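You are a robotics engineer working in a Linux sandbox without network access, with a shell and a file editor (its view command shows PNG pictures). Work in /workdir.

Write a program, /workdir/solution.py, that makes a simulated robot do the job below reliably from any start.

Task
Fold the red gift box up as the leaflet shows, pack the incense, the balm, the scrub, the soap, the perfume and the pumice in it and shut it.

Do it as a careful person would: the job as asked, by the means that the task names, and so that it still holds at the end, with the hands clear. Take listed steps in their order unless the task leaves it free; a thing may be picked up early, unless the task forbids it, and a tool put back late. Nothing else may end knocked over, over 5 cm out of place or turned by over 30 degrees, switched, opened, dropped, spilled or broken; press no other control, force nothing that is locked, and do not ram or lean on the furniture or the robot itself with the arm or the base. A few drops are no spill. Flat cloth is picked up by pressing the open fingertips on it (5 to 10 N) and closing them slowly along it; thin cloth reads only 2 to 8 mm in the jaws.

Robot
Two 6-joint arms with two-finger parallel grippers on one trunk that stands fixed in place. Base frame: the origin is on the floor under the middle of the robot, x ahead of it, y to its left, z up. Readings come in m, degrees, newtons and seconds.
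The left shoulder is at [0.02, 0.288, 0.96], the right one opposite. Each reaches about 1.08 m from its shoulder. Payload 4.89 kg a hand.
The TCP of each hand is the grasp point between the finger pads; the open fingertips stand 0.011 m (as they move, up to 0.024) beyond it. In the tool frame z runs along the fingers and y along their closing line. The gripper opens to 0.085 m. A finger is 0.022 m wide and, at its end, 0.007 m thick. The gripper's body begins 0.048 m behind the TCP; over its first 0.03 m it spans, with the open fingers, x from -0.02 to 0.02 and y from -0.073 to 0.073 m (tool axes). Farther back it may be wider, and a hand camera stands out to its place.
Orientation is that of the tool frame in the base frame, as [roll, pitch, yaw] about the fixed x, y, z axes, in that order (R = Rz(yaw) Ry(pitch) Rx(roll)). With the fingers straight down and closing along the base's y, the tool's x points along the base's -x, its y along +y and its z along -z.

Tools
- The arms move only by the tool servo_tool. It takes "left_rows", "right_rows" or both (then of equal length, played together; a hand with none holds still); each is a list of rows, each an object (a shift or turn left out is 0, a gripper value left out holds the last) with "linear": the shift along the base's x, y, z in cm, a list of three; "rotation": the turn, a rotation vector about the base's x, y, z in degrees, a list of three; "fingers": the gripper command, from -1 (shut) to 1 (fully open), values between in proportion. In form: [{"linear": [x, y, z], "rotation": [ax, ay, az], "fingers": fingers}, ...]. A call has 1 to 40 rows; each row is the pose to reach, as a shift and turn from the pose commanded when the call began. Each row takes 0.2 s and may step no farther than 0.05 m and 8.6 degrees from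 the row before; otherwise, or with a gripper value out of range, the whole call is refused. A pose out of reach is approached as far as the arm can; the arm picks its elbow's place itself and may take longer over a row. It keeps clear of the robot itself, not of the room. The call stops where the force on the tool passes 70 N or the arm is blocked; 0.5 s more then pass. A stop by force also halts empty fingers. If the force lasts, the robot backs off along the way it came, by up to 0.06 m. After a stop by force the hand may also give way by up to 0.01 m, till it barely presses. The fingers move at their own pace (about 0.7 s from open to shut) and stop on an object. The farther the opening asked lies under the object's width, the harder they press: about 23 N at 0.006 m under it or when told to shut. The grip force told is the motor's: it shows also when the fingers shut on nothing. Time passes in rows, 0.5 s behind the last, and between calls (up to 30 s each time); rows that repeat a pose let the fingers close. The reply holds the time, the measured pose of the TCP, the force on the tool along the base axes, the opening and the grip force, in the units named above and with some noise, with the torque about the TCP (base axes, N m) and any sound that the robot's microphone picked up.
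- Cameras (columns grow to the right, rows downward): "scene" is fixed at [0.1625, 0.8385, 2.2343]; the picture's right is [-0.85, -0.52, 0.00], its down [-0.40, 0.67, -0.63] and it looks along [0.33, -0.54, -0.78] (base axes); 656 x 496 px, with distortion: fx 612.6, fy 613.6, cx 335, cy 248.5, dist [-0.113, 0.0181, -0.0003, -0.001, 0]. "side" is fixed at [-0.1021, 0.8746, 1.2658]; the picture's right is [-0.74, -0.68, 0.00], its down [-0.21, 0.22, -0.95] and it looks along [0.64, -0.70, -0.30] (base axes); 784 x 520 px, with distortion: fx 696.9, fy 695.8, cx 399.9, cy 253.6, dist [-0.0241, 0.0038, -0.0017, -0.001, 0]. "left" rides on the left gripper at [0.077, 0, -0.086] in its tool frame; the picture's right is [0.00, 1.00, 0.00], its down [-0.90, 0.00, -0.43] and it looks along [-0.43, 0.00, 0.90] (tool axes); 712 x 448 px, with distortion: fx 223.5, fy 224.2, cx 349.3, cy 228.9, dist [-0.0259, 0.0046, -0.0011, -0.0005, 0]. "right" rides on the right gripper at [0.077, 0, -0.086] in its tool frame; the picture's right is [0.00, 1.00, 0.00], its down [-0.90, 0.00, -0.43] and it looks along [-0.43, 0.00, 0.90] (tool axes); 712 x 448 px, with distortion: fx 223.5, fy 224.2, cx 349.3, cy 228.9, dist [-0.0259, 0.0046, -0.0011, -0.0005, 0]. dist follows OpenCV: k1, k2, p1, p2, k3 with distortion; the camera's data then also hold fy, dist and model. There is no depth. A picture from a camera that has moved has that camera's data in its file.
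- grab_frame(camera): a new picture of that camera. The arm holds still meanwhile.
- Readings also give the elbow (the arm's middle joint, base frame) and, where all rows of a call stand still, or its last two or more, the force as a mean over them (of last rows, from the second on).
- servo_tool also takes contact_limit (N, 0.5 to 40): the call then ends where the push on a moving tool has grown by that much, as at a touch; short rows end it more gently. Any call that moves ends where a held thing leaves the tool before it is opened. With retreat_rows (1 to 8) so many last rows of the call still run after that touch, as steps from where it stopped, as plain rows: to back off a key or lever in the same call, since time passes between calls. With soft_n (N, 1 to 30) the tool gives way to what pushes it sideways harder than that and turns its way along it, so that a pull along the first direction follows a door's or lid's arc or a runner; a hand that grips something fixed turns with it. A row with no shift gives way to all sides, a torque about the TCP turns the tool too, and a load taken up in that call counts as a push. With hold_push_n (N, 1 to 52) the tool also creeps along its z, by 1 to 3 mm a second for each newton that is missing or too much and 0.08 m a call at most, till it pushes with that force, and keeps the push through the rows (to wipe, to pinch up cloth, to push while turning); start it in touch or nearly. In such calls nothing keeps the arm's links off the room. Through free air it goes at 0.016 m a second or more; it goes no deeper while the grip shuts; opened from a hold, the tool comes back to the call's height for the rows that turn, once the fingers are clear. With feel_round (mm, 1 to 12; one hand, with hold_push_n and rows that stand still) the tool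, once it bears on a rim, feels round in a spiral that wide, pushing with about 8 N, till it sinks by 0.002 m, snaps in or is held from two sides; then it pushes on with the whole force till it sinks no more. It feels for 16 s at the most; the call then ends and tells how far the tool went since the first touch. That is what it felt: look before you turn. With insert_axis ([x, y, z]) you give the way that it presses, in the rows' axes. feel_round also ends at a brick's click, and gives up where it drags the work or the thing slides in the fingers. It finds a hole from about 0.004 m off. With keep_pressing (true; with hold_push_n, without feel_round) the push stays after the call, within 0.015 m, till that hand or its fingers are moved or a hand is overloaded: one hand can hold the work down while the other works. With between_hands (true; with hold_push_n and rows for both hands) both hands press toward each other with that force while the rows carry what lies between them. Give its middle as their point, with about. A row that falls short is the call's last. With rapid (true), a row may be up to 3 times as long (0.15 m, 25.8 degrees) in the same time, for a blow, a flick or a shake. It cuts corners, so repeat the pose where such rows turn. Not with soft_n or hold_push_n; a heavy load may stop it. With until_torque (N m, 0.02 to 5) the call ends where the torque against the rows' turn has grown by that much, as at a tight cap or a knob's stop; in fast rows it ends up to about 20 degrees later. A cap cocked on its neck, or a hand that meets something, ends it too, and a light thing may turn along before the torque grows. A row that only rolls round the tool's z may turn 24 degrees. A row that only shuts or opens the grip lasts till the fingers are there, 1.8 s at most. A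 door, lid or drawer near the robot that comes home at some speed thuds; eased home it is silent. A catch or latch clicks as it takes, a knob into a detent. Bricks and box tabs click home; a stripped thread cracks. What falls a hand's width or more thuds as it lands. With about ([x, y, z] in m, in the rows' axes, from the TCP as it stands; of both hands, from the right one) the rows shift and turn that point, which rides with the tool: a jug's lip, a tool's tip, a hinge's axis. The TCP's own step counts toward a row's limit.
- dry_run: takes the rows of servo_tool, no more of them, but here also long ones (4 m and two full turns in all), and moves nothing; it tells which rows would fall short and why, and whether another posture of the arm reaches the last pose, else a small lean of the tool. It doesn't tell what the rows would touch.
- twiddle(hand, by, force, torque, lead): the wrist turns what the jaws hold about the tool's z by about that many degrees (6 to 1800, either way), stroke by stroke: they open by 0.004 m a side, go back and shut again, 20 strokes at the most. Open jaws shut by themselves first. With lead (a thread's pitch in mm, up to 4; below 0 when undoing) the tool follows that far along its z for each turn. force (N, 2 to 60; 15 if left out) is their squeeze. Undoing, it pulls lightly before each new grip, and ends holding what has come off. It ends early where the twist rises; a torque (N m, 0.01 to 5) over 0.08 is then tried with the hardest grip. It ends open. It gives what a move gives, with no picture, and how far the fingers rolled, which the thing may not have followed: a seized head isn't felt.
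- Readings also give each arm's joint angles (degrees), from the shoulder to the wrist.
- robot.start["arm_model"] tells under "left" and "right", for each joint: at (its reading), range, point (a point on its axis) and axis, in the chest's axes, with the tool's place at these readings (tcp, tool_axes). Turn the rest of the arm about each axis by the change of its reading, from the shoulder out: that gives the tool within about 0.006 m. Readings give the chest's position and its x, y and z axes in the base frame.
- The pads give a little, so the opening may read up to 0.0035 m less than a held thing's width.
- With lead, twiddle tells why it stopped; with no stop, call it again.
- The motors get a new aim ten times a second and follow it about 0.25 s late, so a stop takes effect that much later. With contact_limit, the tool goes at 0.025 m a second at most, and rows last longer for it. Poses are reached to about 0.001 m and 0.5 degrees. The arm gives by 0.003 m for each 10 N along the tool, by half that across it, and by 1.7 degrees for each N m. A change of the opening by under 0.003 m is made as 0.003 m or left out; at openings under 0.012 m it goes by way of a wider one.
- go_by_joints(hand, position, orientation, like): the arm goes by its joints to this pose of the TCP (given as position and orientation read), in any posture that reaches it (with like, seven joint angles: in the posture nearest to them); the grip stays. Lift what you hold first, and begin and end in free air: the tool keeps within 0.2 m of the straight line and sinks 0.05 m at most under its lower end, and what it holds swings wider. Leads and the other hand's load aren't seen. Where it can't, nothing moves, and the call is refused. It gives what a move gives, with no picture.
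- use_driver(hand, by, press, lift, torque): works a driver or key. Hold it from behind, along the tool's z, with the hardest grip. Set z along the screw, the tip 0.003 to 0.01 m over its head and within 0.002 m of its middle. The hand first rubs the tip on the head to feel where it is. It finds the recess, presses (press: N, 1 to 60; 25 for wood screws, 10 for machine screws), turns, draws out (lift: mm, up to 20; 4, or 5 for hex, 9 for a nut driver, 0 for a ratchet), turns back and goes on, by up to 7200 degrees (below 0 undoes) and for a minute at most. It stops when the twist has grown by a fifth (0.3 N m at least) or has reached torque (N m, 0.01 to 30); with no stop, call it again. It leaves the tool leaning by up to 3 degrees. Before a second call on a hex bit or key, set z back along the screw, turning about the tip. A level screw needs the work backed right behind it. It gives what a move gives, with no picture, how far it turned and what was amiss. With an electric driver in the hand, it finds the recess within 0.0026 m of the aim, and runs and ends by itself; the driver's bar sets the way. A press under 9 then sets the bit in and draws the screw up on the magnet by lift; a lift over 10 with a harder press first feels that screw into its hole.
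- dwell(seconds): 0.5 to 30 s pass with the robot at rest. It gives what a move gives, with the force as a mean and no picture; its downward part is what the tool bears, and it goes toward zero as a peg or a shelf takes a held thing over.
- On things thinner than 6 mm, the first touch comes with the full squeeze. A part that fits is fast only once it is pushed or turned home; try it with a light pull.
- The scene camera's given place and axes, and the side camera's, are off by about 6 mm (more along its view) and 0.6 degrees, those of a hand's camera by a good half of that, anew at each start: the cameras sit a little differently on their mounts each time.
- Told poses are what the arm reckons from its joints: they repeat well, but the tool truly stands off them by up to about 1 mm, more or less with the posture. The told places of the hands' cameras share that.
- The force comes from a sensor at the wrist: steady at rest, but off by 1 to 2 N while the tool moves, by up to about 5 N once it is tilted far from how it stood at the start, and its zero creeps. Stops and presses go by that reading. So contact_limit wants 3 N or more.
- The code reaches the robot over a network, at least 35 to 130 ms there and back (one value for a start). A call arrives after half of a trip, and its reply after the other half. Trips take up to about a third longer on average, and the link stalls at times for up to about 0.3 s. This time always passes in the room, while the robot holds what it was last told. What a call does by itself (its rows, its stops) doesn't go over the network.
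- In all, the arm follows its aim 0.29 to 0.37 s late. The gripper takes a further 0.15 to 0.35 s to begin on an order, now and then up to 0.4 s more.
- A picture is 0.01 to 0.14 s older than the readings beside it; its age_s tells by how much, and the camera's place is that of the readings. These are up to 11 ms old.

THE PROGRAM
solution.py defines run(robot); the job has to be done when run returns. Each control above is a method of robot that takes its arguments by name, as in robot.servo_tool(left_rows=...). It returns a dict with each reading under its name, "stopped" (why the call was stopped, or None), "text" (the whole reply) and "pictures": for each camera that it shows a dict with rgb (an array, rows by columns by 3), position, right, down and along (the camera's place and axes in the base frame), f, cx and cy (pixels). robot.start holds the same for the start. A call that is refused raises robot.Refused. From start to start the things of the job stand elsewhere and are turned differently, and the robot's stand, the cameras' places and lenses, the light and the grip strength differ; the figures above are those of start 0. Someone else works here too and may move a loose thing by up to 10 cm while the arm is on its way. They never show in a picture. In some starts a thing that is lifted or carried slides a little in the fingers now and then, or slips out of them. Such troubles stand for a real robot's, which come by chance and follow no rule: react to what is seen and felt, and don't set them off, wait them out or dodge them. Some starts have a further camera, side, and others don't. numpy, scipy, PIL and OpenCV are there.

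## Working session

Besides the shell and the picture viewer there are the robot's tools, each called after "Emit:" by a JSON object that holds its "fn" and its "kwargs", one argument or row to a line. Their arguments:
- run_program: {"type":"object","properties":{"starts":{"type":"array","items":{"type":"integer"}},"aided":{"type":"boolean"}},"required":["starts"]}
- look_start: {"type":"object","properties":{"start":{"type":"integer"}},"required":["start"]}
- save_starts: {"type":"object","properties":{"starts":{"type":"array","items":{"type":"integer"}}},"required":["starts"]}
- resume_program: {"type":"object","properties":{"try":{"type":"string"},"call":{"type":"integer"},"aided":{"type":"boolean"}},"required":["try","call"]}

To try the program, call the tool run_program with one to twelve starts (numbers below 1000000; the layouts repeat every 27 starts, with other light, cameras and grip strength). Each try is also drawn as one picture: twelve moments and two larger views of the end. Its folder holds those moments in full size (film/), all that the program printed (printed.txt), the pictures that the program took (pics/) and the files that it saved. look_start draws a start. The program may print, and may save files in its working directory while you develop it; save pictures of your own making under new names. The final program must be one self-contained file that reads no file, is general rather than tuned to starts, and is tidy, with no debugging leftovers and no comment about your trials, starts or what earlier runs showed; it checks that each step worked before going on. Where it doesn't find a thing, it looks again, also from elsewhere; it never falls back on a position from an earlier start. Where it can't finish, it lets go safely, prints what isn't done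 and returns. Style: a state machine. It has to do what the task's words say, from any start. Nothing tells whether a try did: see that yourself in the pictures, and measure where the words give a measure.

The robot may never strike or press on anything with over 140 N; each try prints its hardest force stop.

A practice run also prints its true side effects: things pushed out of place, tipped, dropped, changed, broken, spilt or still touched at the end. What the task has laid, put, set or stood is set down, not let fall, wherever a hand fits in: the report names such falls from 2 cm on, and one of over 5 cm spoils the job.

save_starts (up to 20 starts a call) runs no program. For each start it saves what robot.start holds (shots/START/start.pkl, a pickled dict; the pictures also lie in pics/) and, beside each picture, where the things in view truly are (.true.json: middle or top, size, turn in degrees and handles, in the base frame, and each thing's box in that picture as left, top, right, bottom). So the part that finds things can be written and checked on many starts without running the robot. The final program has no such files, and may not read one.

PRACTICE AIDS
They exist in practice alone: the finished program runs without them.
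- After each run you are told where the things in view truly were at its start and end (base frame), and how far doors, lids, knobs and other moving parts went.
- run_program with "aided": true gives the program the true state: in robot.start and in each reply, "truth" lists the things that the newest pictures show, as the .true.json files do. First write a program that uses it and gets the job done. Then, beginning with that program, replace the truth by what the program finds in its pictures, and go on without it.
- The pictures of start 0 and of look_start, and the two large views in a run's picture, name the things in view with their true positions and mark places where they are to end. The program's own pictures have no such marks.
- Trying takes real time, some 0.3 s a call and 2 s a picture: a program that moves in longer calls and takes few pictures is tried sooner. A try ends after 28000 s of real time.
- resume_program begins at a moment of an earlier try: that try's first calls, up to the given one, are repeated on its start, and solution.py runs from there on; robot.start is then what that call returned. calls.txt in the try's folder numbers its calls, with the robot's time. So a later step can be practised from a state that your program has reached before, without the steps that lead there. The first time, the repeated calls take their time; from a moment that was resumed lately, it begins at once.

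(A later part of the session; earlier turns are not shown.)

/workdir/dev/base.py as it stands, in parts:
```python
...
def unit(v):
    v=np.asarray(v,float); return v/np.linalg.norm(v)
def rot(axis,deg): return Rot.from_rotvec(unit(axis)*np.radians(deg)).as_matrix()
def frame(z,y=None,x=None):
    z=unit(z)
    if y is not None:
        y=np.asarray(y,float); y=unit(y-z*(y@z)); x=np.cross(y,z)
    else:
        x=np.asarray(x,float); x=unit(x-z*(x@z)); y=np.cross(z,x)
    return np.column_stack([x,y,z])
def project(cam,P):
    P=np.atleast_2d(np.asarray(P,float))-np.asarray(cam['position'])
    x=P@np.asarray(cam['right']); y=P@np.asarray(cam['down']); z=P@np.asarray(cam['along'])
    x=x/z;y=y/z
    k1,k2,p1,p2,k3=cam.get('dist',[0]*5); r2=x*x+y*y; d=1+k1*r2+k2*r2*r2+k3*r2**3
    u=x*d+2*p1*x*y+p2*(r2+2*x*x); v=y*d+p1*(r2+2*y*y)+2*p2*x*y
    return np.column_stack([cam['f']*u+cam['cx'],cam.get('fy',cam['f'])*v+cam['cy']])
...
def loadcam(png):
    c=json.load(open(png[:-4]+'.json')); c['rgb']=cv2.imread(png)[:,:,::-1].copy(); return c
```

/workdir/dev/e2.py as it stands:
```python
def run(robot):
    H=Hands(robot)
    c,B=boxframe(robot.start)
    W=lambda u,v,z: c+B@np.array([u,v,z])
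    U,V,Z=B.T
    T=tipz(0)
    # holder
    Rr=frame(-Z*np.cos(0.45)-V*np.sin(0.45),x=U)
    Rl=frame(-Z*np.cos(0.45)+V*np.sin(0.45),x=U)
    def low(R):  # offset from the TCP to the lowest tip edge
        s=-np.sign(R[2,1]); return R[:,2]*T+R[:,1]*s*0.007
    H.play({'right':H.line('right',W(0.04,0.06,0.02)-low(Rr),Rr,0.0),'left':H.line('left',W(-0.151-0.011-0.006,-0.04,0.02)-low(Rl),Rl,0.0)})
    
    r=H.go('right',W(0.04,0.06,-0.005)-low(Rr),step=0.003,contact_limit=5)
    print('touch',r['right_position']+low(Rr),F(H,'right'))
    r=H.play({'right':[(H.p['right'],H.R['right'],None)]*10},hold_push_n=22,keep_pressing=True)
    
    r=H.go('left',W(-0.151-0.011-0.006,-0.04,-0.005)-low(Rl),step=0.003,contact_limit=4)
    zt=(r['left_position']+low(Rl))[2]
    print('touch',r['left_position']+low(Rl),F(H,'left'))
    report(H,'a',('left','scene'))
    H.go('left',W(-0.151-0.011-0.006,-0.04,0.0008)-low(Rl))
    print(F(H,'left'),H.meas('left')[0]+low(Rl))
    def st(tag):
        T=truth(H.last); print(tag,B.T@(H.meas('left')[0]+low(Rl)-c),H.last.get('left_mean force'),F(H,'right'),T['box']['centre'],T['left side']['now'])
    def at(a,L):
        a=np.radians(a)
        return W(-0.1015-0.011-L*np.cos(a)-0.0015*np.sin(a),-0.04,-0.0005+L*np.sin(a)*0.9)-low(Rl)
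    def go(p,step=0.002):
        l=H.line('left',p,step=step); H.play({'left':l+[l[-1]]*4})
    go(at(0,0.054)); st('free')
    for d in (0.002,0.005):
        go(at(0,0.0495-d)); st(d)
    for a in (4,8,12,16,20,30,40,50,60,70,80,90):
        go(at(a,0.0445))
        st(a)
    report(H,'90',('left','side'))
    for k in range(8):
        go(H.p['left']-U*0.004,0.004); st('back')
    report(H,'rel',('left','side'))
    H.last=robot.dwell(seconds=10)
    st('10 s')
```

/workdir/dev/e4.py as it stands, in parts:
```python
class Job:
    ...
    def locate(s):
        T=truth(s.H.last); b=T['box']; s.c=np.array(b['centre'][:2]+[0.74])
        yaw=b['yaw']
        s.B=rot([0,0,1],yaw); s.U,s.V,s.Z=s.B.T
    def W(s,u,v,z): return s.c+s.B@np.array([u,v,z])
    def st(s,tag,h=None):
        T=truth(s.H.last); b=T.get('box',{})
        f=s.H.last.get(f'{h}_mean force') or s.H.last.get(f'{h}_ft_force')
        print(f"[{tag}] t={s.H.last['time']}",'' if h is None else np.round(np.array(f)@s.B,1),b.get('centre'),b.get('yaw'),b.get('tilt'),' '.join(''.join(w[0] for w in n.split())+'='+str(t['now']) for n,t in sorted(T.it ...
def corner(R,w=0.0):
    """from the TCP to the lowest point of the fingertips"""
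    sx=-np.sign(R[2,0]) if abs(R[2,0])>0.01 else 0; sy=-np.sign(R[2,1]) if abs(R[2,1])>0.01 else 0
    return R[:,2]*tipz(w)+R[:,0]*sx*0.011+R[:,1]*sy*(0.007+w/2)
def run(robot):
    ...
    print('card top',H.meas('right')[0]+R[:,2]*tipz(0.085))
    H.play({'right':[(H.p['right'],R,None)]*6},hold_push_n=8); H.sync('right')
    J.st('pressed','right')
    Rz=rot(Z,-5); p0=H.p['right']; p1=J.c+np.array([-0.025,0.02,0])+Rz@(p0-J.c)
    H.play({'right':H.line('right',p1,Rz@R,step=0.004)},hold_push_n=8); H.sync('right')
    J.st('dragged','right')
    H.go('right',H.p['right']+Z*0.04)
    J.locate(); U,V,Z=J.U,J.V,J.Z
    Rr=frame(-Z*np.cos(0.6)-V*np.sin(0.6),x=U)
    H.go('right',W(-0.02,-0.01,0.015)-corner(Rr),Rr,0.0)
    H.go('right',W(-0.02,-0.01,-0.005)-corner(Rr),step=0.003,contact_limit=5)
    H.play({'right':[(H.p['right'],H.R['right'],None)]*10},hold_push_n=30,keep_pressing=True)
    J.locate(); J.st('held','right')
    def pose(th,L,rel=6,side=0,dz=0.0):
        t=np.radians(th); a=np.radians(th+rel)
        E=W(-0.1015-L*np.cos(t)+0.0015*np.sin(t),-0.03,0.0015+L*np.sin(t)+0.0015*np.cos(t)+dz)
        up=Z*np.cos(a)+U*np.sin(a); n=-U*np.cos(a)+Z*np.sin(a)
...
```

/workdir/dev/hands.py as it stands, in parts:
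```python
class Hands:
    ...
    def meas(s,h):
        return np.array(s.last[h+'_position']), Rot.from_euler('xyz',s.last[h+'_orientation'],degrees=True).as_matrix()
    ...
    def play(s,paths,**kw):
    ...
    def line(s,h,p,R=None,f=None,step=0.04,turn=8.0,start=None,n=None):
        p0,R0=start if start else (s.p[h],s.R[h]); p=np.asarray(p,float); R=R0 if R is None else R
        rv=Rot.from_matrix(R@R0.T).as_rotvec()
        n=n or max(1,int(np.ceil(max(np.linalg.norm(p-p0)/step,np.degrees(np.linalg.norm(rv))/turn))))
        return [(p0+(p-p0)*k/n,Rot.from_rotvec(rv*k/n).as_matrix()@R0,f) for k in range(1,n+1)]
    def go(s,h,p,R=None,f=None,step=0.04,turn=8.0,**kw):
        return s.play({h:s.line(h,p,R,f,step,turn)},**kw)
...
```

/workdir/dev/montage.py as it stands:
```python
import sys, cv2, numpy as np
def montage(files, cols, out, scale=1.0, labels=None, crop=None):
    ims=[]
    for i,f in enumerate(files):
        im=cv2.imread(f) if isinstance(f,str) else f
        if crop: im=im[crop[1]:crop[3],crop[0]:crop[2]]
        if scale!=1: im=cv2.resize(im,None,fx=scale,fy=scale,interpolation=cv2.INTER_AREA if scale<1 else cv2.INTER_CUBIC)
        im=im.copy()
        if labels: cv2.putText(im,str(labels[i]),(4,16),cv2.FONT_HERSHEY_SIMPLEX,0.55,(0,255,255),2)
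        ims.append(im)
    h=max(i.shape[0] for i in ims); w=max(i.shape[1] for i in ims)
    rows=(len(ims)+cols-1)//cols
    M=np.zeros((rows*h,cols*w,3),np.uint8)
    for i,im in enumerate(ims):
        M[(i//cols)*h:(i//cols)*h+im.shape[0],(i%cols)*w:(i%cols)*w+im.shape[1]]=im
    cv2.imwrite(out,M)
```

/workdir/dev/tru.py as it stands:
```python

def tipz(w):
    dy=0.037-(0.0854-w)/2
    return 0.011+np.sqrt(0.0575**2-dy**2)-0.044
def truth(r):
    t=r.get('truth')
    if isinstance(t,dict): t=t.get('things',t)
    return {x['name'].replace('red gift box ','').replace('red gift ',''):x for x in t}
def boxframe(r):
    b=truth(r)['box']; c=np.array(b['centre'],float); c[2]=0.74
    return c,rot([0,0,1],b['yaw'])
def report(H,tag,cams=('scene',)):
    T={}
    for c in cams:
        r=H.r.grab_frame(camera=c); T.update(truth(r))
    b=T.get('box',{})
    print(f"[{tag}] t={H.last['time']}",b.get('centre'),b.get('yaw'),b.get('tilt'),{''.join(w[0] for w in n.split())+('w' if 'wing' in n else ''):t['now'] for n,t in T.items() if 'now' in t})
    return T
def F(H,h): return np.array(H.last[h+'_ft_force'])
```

```bash
cd /workdir && python3 - <<'E'
s=open('dev/e4.py').read()
i=s.index("    Rr=frame(-Z*np.cos(0.6)")
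s=s[:i]+'''    Rr=frame(-Z*np.cos(0.45)-V*np.sin(0.45),x=U)
    H.go('right',W(0.0,0.04,0.015)-corner(Rr),Rr,0.0)
    H.go('right',W(0.0,0.04,-0.005)-corner(Rr),step=0.003,contact_limit=5)
    H.play({'right':[(H.p['right'],H.R['right'],None)]*10},hold_push_n=25,keep_pressing=True)
    J.locate(); J.st('held','right')
    w=0.05; sp=w+0.007
    def two(a,b):
        # a, b: (u, z) of the leading tip edges of the two fingers
        A=W(a[0],-0.045,a[1]); Bp=W(b[0],-0.045+sp,b[1])
        y=unit(Bp-A); x=unit(np.cross(y,Z)); x*=np.sign(x@U)
        R=frame(np.cross(x,y)*-np.sign(np.cross(x,y)[2]),x=x)
        return (A+Bp)/2-R[:,0]*0.011-R[:,2]*tipz(w),R,w
    def edge(th,press,m=0.0):
        t=np.radians(th); L=0.0495
        if th<=90: return (-0.1015-L*np.cos(t)-0.0015*np.sin(t)+press,0.0015+L*np.sin(t)-0.0015*np.cos(t)-m)
        return (-0.1015-(L-m)*np.cos(t)-(0.0015-press)*np.sin(t),0.0015+(L-m)*np.sin(t)-(0.0015-press)*np.cos(t))
    def to(l,tag): H.play({'left':l+[l[-1]]*2}); J.st(tag,'left'); print('   ',(H.meas('left')[0]-l[-1][0])@J.B)
    p,R,_=two(edge(0,-0.006),edge(0,-0.010))
    H.go('left',p+Z*0.08,R,w); H.go('left',p+Z*0.005)
    report(H,'a',('left',))
    to([two(edge(0,-0.006),edge(0,-0.010))],'down')
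    to([two(edge(0,x),edge(0,x-0.006)) for x in (-0.003,0,0.002,0.004)],'preload')
    to([two(edge(t,0.004),edge(0,-0.002)) for t in (2,4,6,7)],'lift A')
    to([two(edge(7,0.004),edge(0,x)) for x in (0,0.002,0.004)],'B in')
    to([two(edge(7,x),edge(0,0.004)) for x in (0.002,0,-0.002)],'A out')
    for a in range(7,140,12):
        l=[]
        for k in (3,6,9,12):
            th=a+k; b=edge(th,np.interp(th,[30,60],[0.004,0.002]),np.interp(th,[60,100],[0.006,0.010]))
            l.append(two((b[0]-np.interp(th,[7,30],[0.006,0]),b[1]+np.interp(th,[7,30],[0.006,0])),b))
        to(l,a+12)
    to([two(edge(t,0,0.01),edge(t,0,0.01)) for t in range(139,60,-8)],'off')
    report(H,'rel',('left','side'))
'''
open('dev/e4.py','w').write(s)
E
cat dev/base.py dev/hands.py dev/tru.py dev/e4.py > solution.py
```

```text
(no output)
```

Emit:
{"fn": "run_program", "kwargs": {
  "starts": [3],
  "aided": true
}}

```text
start 3: the program ran to its end; ended at 55 s after 32 calls; force stops 0; side effects: gift set is still touched; gift set left side is still touched; picture: runs/010_start3/film.png
truly, at the start (base frame, m): red gift box middle [0.755, 0.047, 0.741], turned -175.0 degrees; incense middle [1.02, 0.349, 0.751], turned 4.0 degrees; red gift box inside top [0.755, 0.045, 0.743], turned -175.0 degrees; balm middle [0.828, 0.366, 0.751], turned 72.0 degrees; scrub middle [0.908, 0.261, 0.751], turned 23.0 degrees; soap middle [0.93, -0.348, 0.75], turned -129.0 degrees; perfume middle [0.732, -0.415, 0.751], turned -44.0 degrees; pumice middle [0.83, -0.407, 0.749], turned -4.0 degrees; red gift box right lid wing middle [0.658, -0.173, 0.741], turned to 0.0 degrees (shut 90.0, open 0.0); red gift box lid flap middle [0.782, -0.256, 0.741], turned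 to 0.0 degrees (shut 90.0, open 0.0); red gift box right back ear middle [0.639, -0.069, 0.741], turned to 0.0 degrees (shut 90.0, open 0.0); red gift box lid middle [0.773, -0.159, 0.741], turned to 0.0 degrees (shut 90.0, open 0.0); red gift box right front ear middle [0.62, 0.143, 0.741], turned to -0.0 degrees (shut 90.0, open 0.0); red gift box inner wall middle [0.741, 0.208, 0.741], turned to -0.0 degrees (shut 90.0, open 0.0); red gift box back wall middle [0.764, -0.059, 0.741], turned to -0.0 degrees (shut 90.0, open 0.0); red gift box wall top middle [0.743, 0.181, 0.741], turned to -0.0 degrees (shut 90.0, open 0.0)
truly, at the end (base frame, m): red gift box middle [0.737, 0.063, 0.741], turned -176.0 degrees; incense middle [1.02, 0.349, 0.751], turned 4.0 degrees; red gift box inside top [0.737, 0.062, 0.743], turned -176.0 degrees; balm middle [0.828, 0.366, 0.751], turned 72.0 degrees; scrub middle [0.908, 0.261, 0.751], turned 23.0 degrees; soap middle [0.93, -0.348, 0.75], turned -129.0 degrees; perfume middle [0.732, -0.415, 0.751], turned -44.0 degrees; red gift box left side middle [0.823, 0.069, 0.761], turned to 128.9 degrees (shut 90.0, open 0.0); red gift box back wall middle [0.744, -0.043, 0.741], turned to 0.1 degrees (shut 90.0, open 0.0); red gift box left front ear middle [0.818, 0.176, 0.763], turned to -6.0 degrees (shut 90.0, open 0.0); red gift box left back ear middle [0.832, -0.036, 0.762], turned to -6.0 degrees (shut 90.0, open 0.0); red gift box right side middle [0.611, 0.055, 0.742], turned to 0.2 degrees (shut 90.0, open 0.0); red gift box front wall middle [0.73, 0.169, 0.742], turned to -0.0 degrees (shut 90.0, open 0.0); red gift box right back ear middle [0.618, -0.05, 0.742], turned to 0.2 degrees (shut 90.0, open 0.0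); red gift box wall top middle [0.728, 0.197, 0.742], turned to 0.0 degrees (shut 90.0, open 0.0); red gift box lid middle [0.751, -0.143, 0.742], turned to -0.1 degrees (shut 90.0, open 0.0)
truly, parts that move: red gift box right lid wing turns from 90 (shut) to 0 (open) degrees: 0 at the start, 0 to 0 on the way, 0 at the end; red gift box lid flap turns from 90 (shut) to 0 (open) degrees: 0 at the start, 0 to 0 on the way, 0 at the end; red gift box right back ear turns from 90 (shut) to 0 (open) degrees: 0 at the start, 0 to 0.2 on the way, 0.2 at the end; red gift box lid turns from 90 (shut) to 0 (open) degrees: 0 at the start, -0.1 to 0 on the way, -0.1 at the end; red gift box right front ear turns from 90 (shut) to 0 (open) degrees: -0 at the start, -0 to -0 on the way, -0 at the end; red gift box inner wall turns from 90 (shut) to 0 (open) degrees: -0 at the start, -0 to -0 on the way, -0 at the end; red gift box back wall turns from 90 (shut) to 0 (open) degrees: -0 at the start, -0 to 0.1 on the way, 0.1 at the end; red gift box wall top turns from 90 (shut) to 0 (open) degrees: -0 at the start, -0 to -0 on the way, 0 at the end
lfe': -0.0, 'lbe': 0.2, 'rs': 0.1, 'rbe': 0.2, 'fw': 0.0, 'l': -0.1}
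[down] t=23.2 [-0.1 -0.  -0.7] [0.738, 0.062, 0.741] -177.0 0  
    [0.0003 0.0002 0.0007]
[preload] t=25.1 [-7.9 -1.3 -0.9] [0.738, 0.062, 0.741] -177.0 0  
    [-0.0024 -0.0008  0.0017]
[lift A] t=26.9 [-7.2 -2.1 -2. ] [0.738, 0.063, 0.741] -176.0 0 ls=5.8 
    [-0.0019 -0.0014  0.0007]
[B in] t=28.5 [-9.8 -1.2 -1.2] [0.738, 0.063, 0.741] -176.0 0 ls=5.6 
    [-0.0023 -0.001   0.0014]
[A out] t=30.1 [-9.1 -0.7 -1.4] [0.737, 0.063, 0.741] -176.0 0 ls=5.9 
    [-0.0025 -0.0009  0.0016]
[19] t=32.0 [-9.8 -0.5 -1.9] [0.737, 0.063, 0.741] -176.0 0 ls=17.0 
    [-0.0026 -0.0013  0.0005]
[31] t=33.8 [-11.3  -0.5  -0.1] [0.737, 0.063, 0.741] -176.0 0 ls=30.0 
    [-0.0024 -0.0012  0.0016]
[43] t=35.6 [-7.4 -0.7 -0.3] [0.737, 0.063, 0.741] -176.0 0 ls=42.8 
    [-0.0018 -0.0011  0.0022]
[55] t=37.5 [-6.1 -1.8  0. ] [0.737, 0.063, 0.741] -176.0 0 ls=54.6 
    [-0.0012 -0.0012  0.002 ]
[67] t=39.3 [-5.9 -1.9  2.2] [0.737, 0.063, 0.741] -176.0 0 ls=66.4 
    [-0.0013 -0.0009  0.0024]
[79] t=41.2 [-3.9 -1.   1.4] [0.737, 0.063, 0.741] -176.0 0 ls=78.9 
    [-0.001  -0.0004  0.0019]
[91] t=43.0 [-3.7 -1.5  1. ] [0.737, 0.063, 0.741] -176.0 0 ls=91.1 
    [-0.0015 -0.0005  0.0021]
[103] t=44.8 [-3.2  0.2  2.6] [0.737, 0.063, 0.741] -176.0 0 ls=102.8 
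    [-0.0008 -0.0005  0.0025]
[115] t=46.7 [-3.3 -0.5  1.8] [0.737, 0.063, 0.741] -176.0 0 ls=115.0 
    [-0.0003 -0.0002  0.0021]
[127] t=48.5 [-2.3 -0.3  2.2] [0.737, 0.063, 0.741] -176.0 0 ls=126.2 
    [-0.0004 -0.0003  0.0026]
[139] t=50.4 [-4.2 -0.3  3.8] [0.737, 0.063, 0.741] -176.0 0 lbe=-3.6 lfe=-3.7 ls=136.5 
    [-0.0004 -0.0004  0.0034]
short left 0.006272580747066793 ger_force: 25.1
right_joint angles: [15.7, 53.6, 0.0, 74.7, 134.5, 64.2, 14.0]
right_elbow: [0.3871, -0.3209, 1.2119]
left joints allow a turn about the tool's z of: [190.0, -150.0]
chest position: [-0.0008, -0.0001, 0.96]
chest axes: [[1.0, 0.0, 0.0008], [0.0, 1.0, 0.0001], [-0.0008, -0.0001, 1.0]]
[151] t=52.8 [-5.8 -1.3  8.4] [0.737, 0.063, 0.741] -176.0 0 lbe=-20.1 lfe=-20.1 ls=143.8 
    [-0.0014  0.      0.0061]
STOP stopped in row 3 (left hand): the held thing left the tool; the commanded pose is now the measured one
[off] t=54.4 [-0.6 -0.4  1.2] [0.737, 0.063, 0.741] -176.0 0 lbe=-6.0 lfe=-6.0 ls=128.9 
    [ 0.0433 -0.     -0.0051]
[rel] t=54.4 [0.737, 0.063, 0.741] -176.0 0 {'ls': 128.9, 'bw': 0.1, 'lfe': -6.0, 'lbe': -6.0, 'rs': 0.2, 'fw': -0.0, 'rbe': 0.2, 'wt': 0.0}
```

```bash
cd /workdir && cat $(ls -d runs/* | tail -1)/printed.txt | cut -c1-200 | head -24
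```

```text
STOP stopped in row 6 (right hand): the force on the tool changed by as much as was asked; the commanded pose now lies on the row's line, as far along as the tool got
card top [ 0.7591 -0.0028  0.7425]
[pressed] t=7.4 [2.  0.7 7.7] [0.755, 0.047, 0.741] -175.0 0  
[dragged] t=9.8 [-3.3  1.6  8. ] [0.737, 0.058, 0.741] -177.0 0  
STOP stopped in row 6 (right hand): the force on the tool changed by as much as was asked; the commanded pose now lies on the row's line, as far along as the tool got
[held] t=17.3 [ 0.1  6.  20.4] [0.738, 0.062, 0.741] -177.0 0  
[a] t=21.9 [0.738, 0.062, 0.741] -177.0 0 {'ls': 0.1, 'bw': 0.1, 'lfe': -0.0, 'lbe': 0.2, 'rs': 0.1, 'rbe': 0.2, 'fw': 0.0, 'l': -0.1}
[down] t=23.2 [-0.1 -0.  -0.7] [0.738, 0.062, 0.741] -177.0 0  
    [0.0003 0.0002 0.0007]
[preload] t=25.1 [-7.9 -1.3 -0.9] [0.738, 0.062, 0.741] -177.0 0  
    [-0.0024 -0.0008  0.0017]
[lift A] t=26.9 [-7.2 -2.1 -2. ] [0.738, 0.063, 0.741] -176.0 0 ls=5.8 
    [-0.0019 -0.0014  0.0007]
[B in] t=28.5 [-9.8 -1.2 -1.2] [0.738, 0.063, 0.741] -176.0 0 ls=5.6 
    [-0.0023 -0.001   0.0014]
[A out] t=30.1 [-9.1 -0.7 -1.4] [0.737, 0.063, 0.741] -176.0 0 ls=5.9 
    [-0.0025 -0.0009  0.0016]
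[19] t=32.0 [-9.8 -0.5 -1.9] [0.737, 0.063, 0.741] -176.0 0 ls=17.0 
    [-0.0026 -0.0013  0.0005]
[31] t=33.8 [-11.3  -0.5  -0.1] [0.737, 0.063, 0.741] -176.0 0 ls=30.0 
    [-0.0024 -0.0012  0.0016]
[43] t=35.6 [-7.4 -0.7 -0.3] [0.737, 0.063, 0.741] -176.0 0 ls=42.8 
    [-0.0018 -0.0011  0.0022]
[55] t=37.5 [-6.1 -1.8  0. ] [0.737, 0.063, 0.741] -176.0 0 ls=54.6 
```

```bash
cd /workdir
python3 - <<'E'
import sys; sys.path.insert(0,'/workdir/dev')
from base import *
c=np.array([0.83,-0.134,0.743]); B=rot([0,0,1],-166)
S=3500
us=np.arange(-0.165,0.165,1/S); vs=np.arange(-0.2,0.34,1/S)
VV,UU=np.meshgrid(vs,us)
P=c+np.stack([UU,VV,0*UU],-1).reshape(-1,3)@B.T
out=[]
for n in ('004','006'):
    cam=loadcam(f'/workdir/runs/003_start0/pics/{n}_right.png')
    uv=project(cam,P).reshape(*UU.shape,2).astype(np.float32)
    im=cv2.remap(cam['rgb'][:,:,::-1].copy(),uv[...,0],uv[...,1],cv2.INTER_CUBIC)
    out.append(im)
im=out[0].copy(); k=int((0.135+0.2)*S); im[:,k:]=out[1][:,k:]
im=np.clip(im*1.4,0,255).astype(np.uint8)
for v in np.arange(-0.2,0.34,0.02):
    x=int((v+0.2)*S); cv2.line(im,(x,0),(x,10),(0,0,0),1); cv2.putText(im,f'{v*1000:.0f}',(x-12,24),0,0.4,(0,0,0))
for u in np.arange(-0.16,0.165,0.02):
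    y=int((u+0.165)*S); cv2.line(im,(0,y),(10,y),(0,0,0),1); cv2.putText(im,f'{u*1000:.0f}',(12,y+4),0,0.4,(0,0,0))
cv2.imwrite('/workdir/dev/a.png',im)
E
```

```text
(no output)
```

View /workdir/dev/a.png

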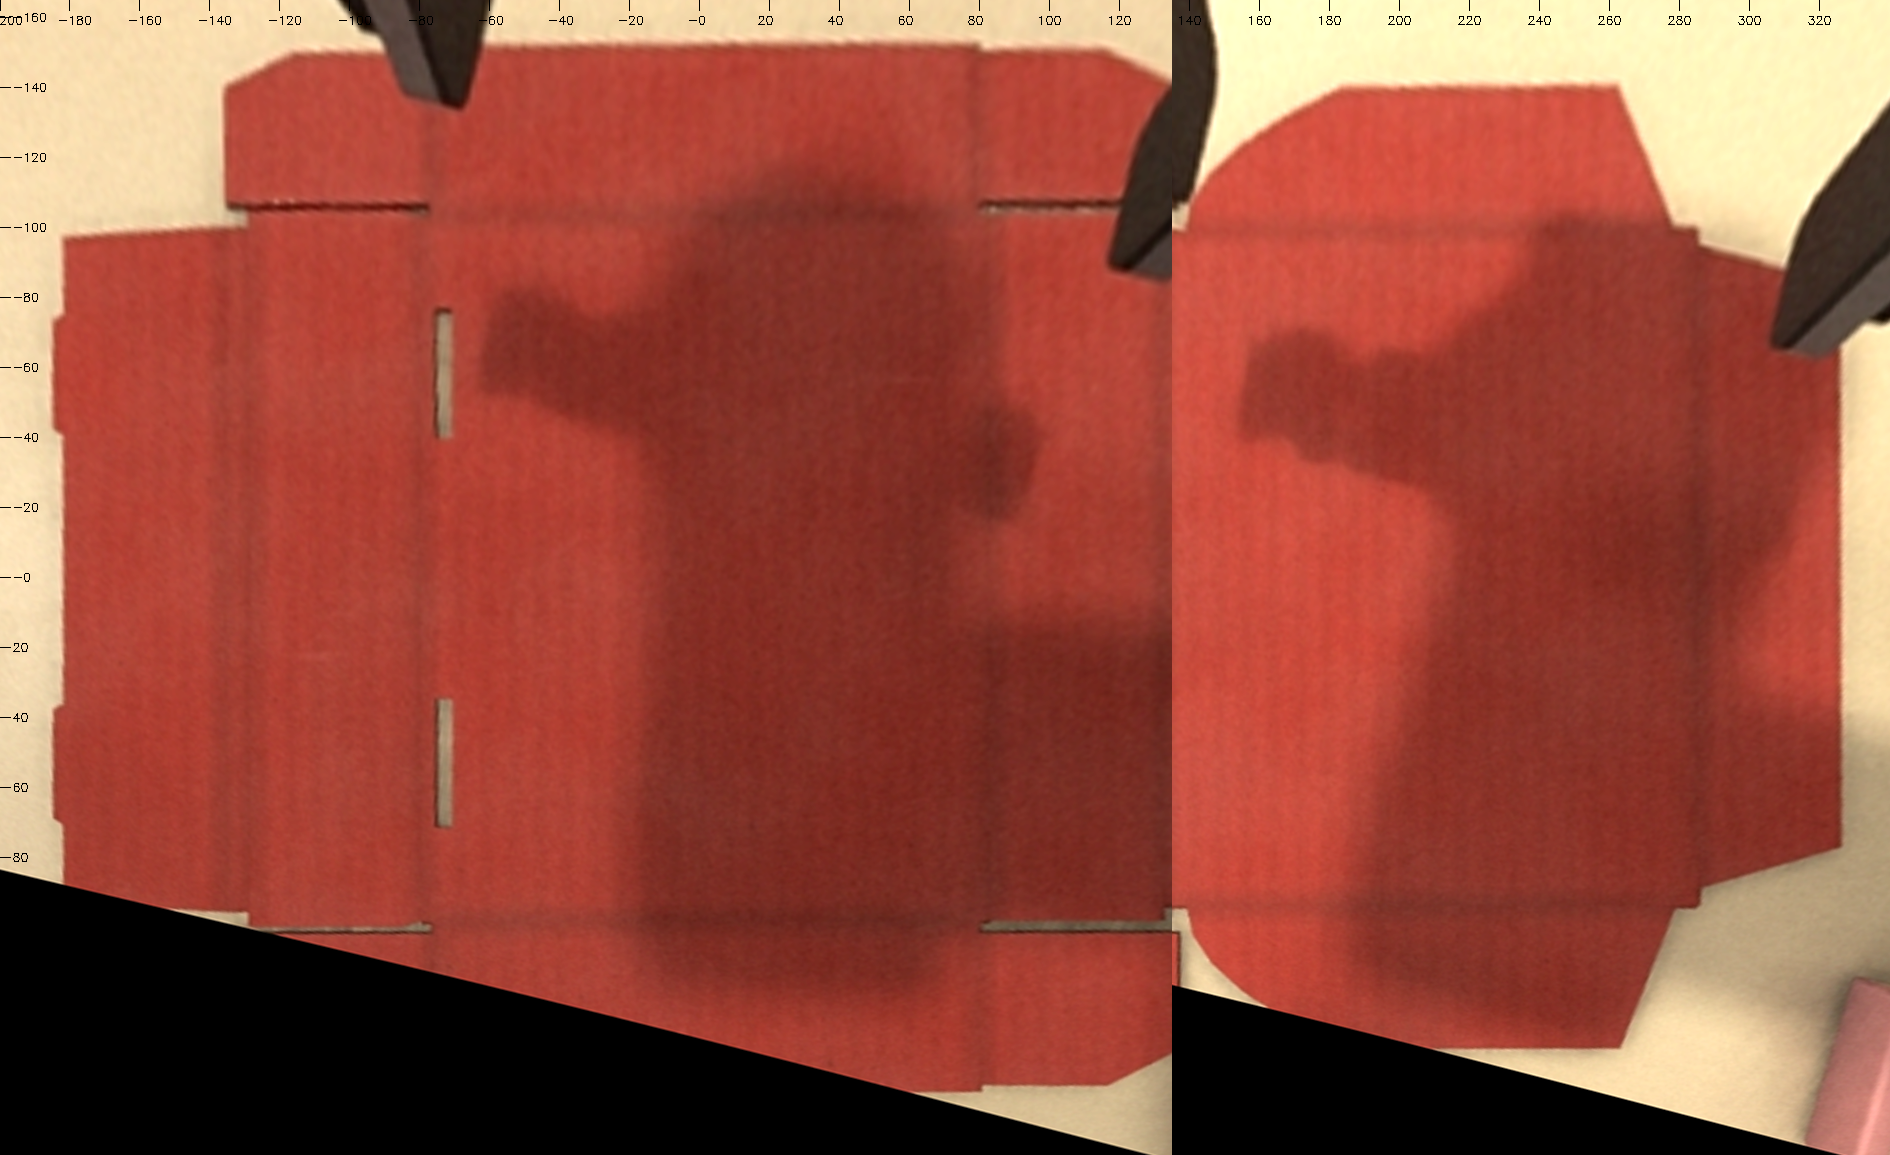

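```bash
cd /workdir && python3 - <<'E'
import sys; sys.path.insert(0,'/workdir/dev')
from base import *
from montage import montage
ims=[]
for s,c,h in [(16,'scene','left'),(6,'side','left'),(4,'side','left'),(9,'scene','left')]:
    d=pickle.load(open(f'shots/{s}/start.pkl','rb')); cam=d['pictures'][c]
    p=np.array(d[h+'_position']); R=Rot.from_euler('xyz',d[h+'_orientation'],degrees=True).as_matrix()
    im=cv2.resize(np.clip(cam['rgb'][:,:,::-1]*1.0,0,255).astype(np.uint8),None,fx=4,fy=4,interpolation=cv2.INTER_CUBIC)
    im=(255*(im/255.)**0.6).astype(np.uint8)
    def P(x,y,z): return tuple(int(v) for v in (project(cam,p+R@np.array([x,y,z]))[0]+0.5)*4)
    for z in np.arange(0.02,-0.25,-0.02):
        cv2.circle(im,P(0,0,z),2,(0,255,0),-1)
    for x in np.arange(0,0.15,0.02):
        for z in (-0.08,-0.1,-0.12,-0.14): cv2.circle(im,P(x,0,z),2,(0,255,255),-1)
    cv2.circle(im,P(0.077,0,-0.086),4,(0,0,255),-1)
    x,y=P(0.02,0,-0.08); x0=max(0,x-400); y0=max(0,y-450)
    ims.append(im[y0:y0+850,x0:x0+800])
montage(ims,2,'dev/a.png',0.9)
E
```

```text
(no output)
```

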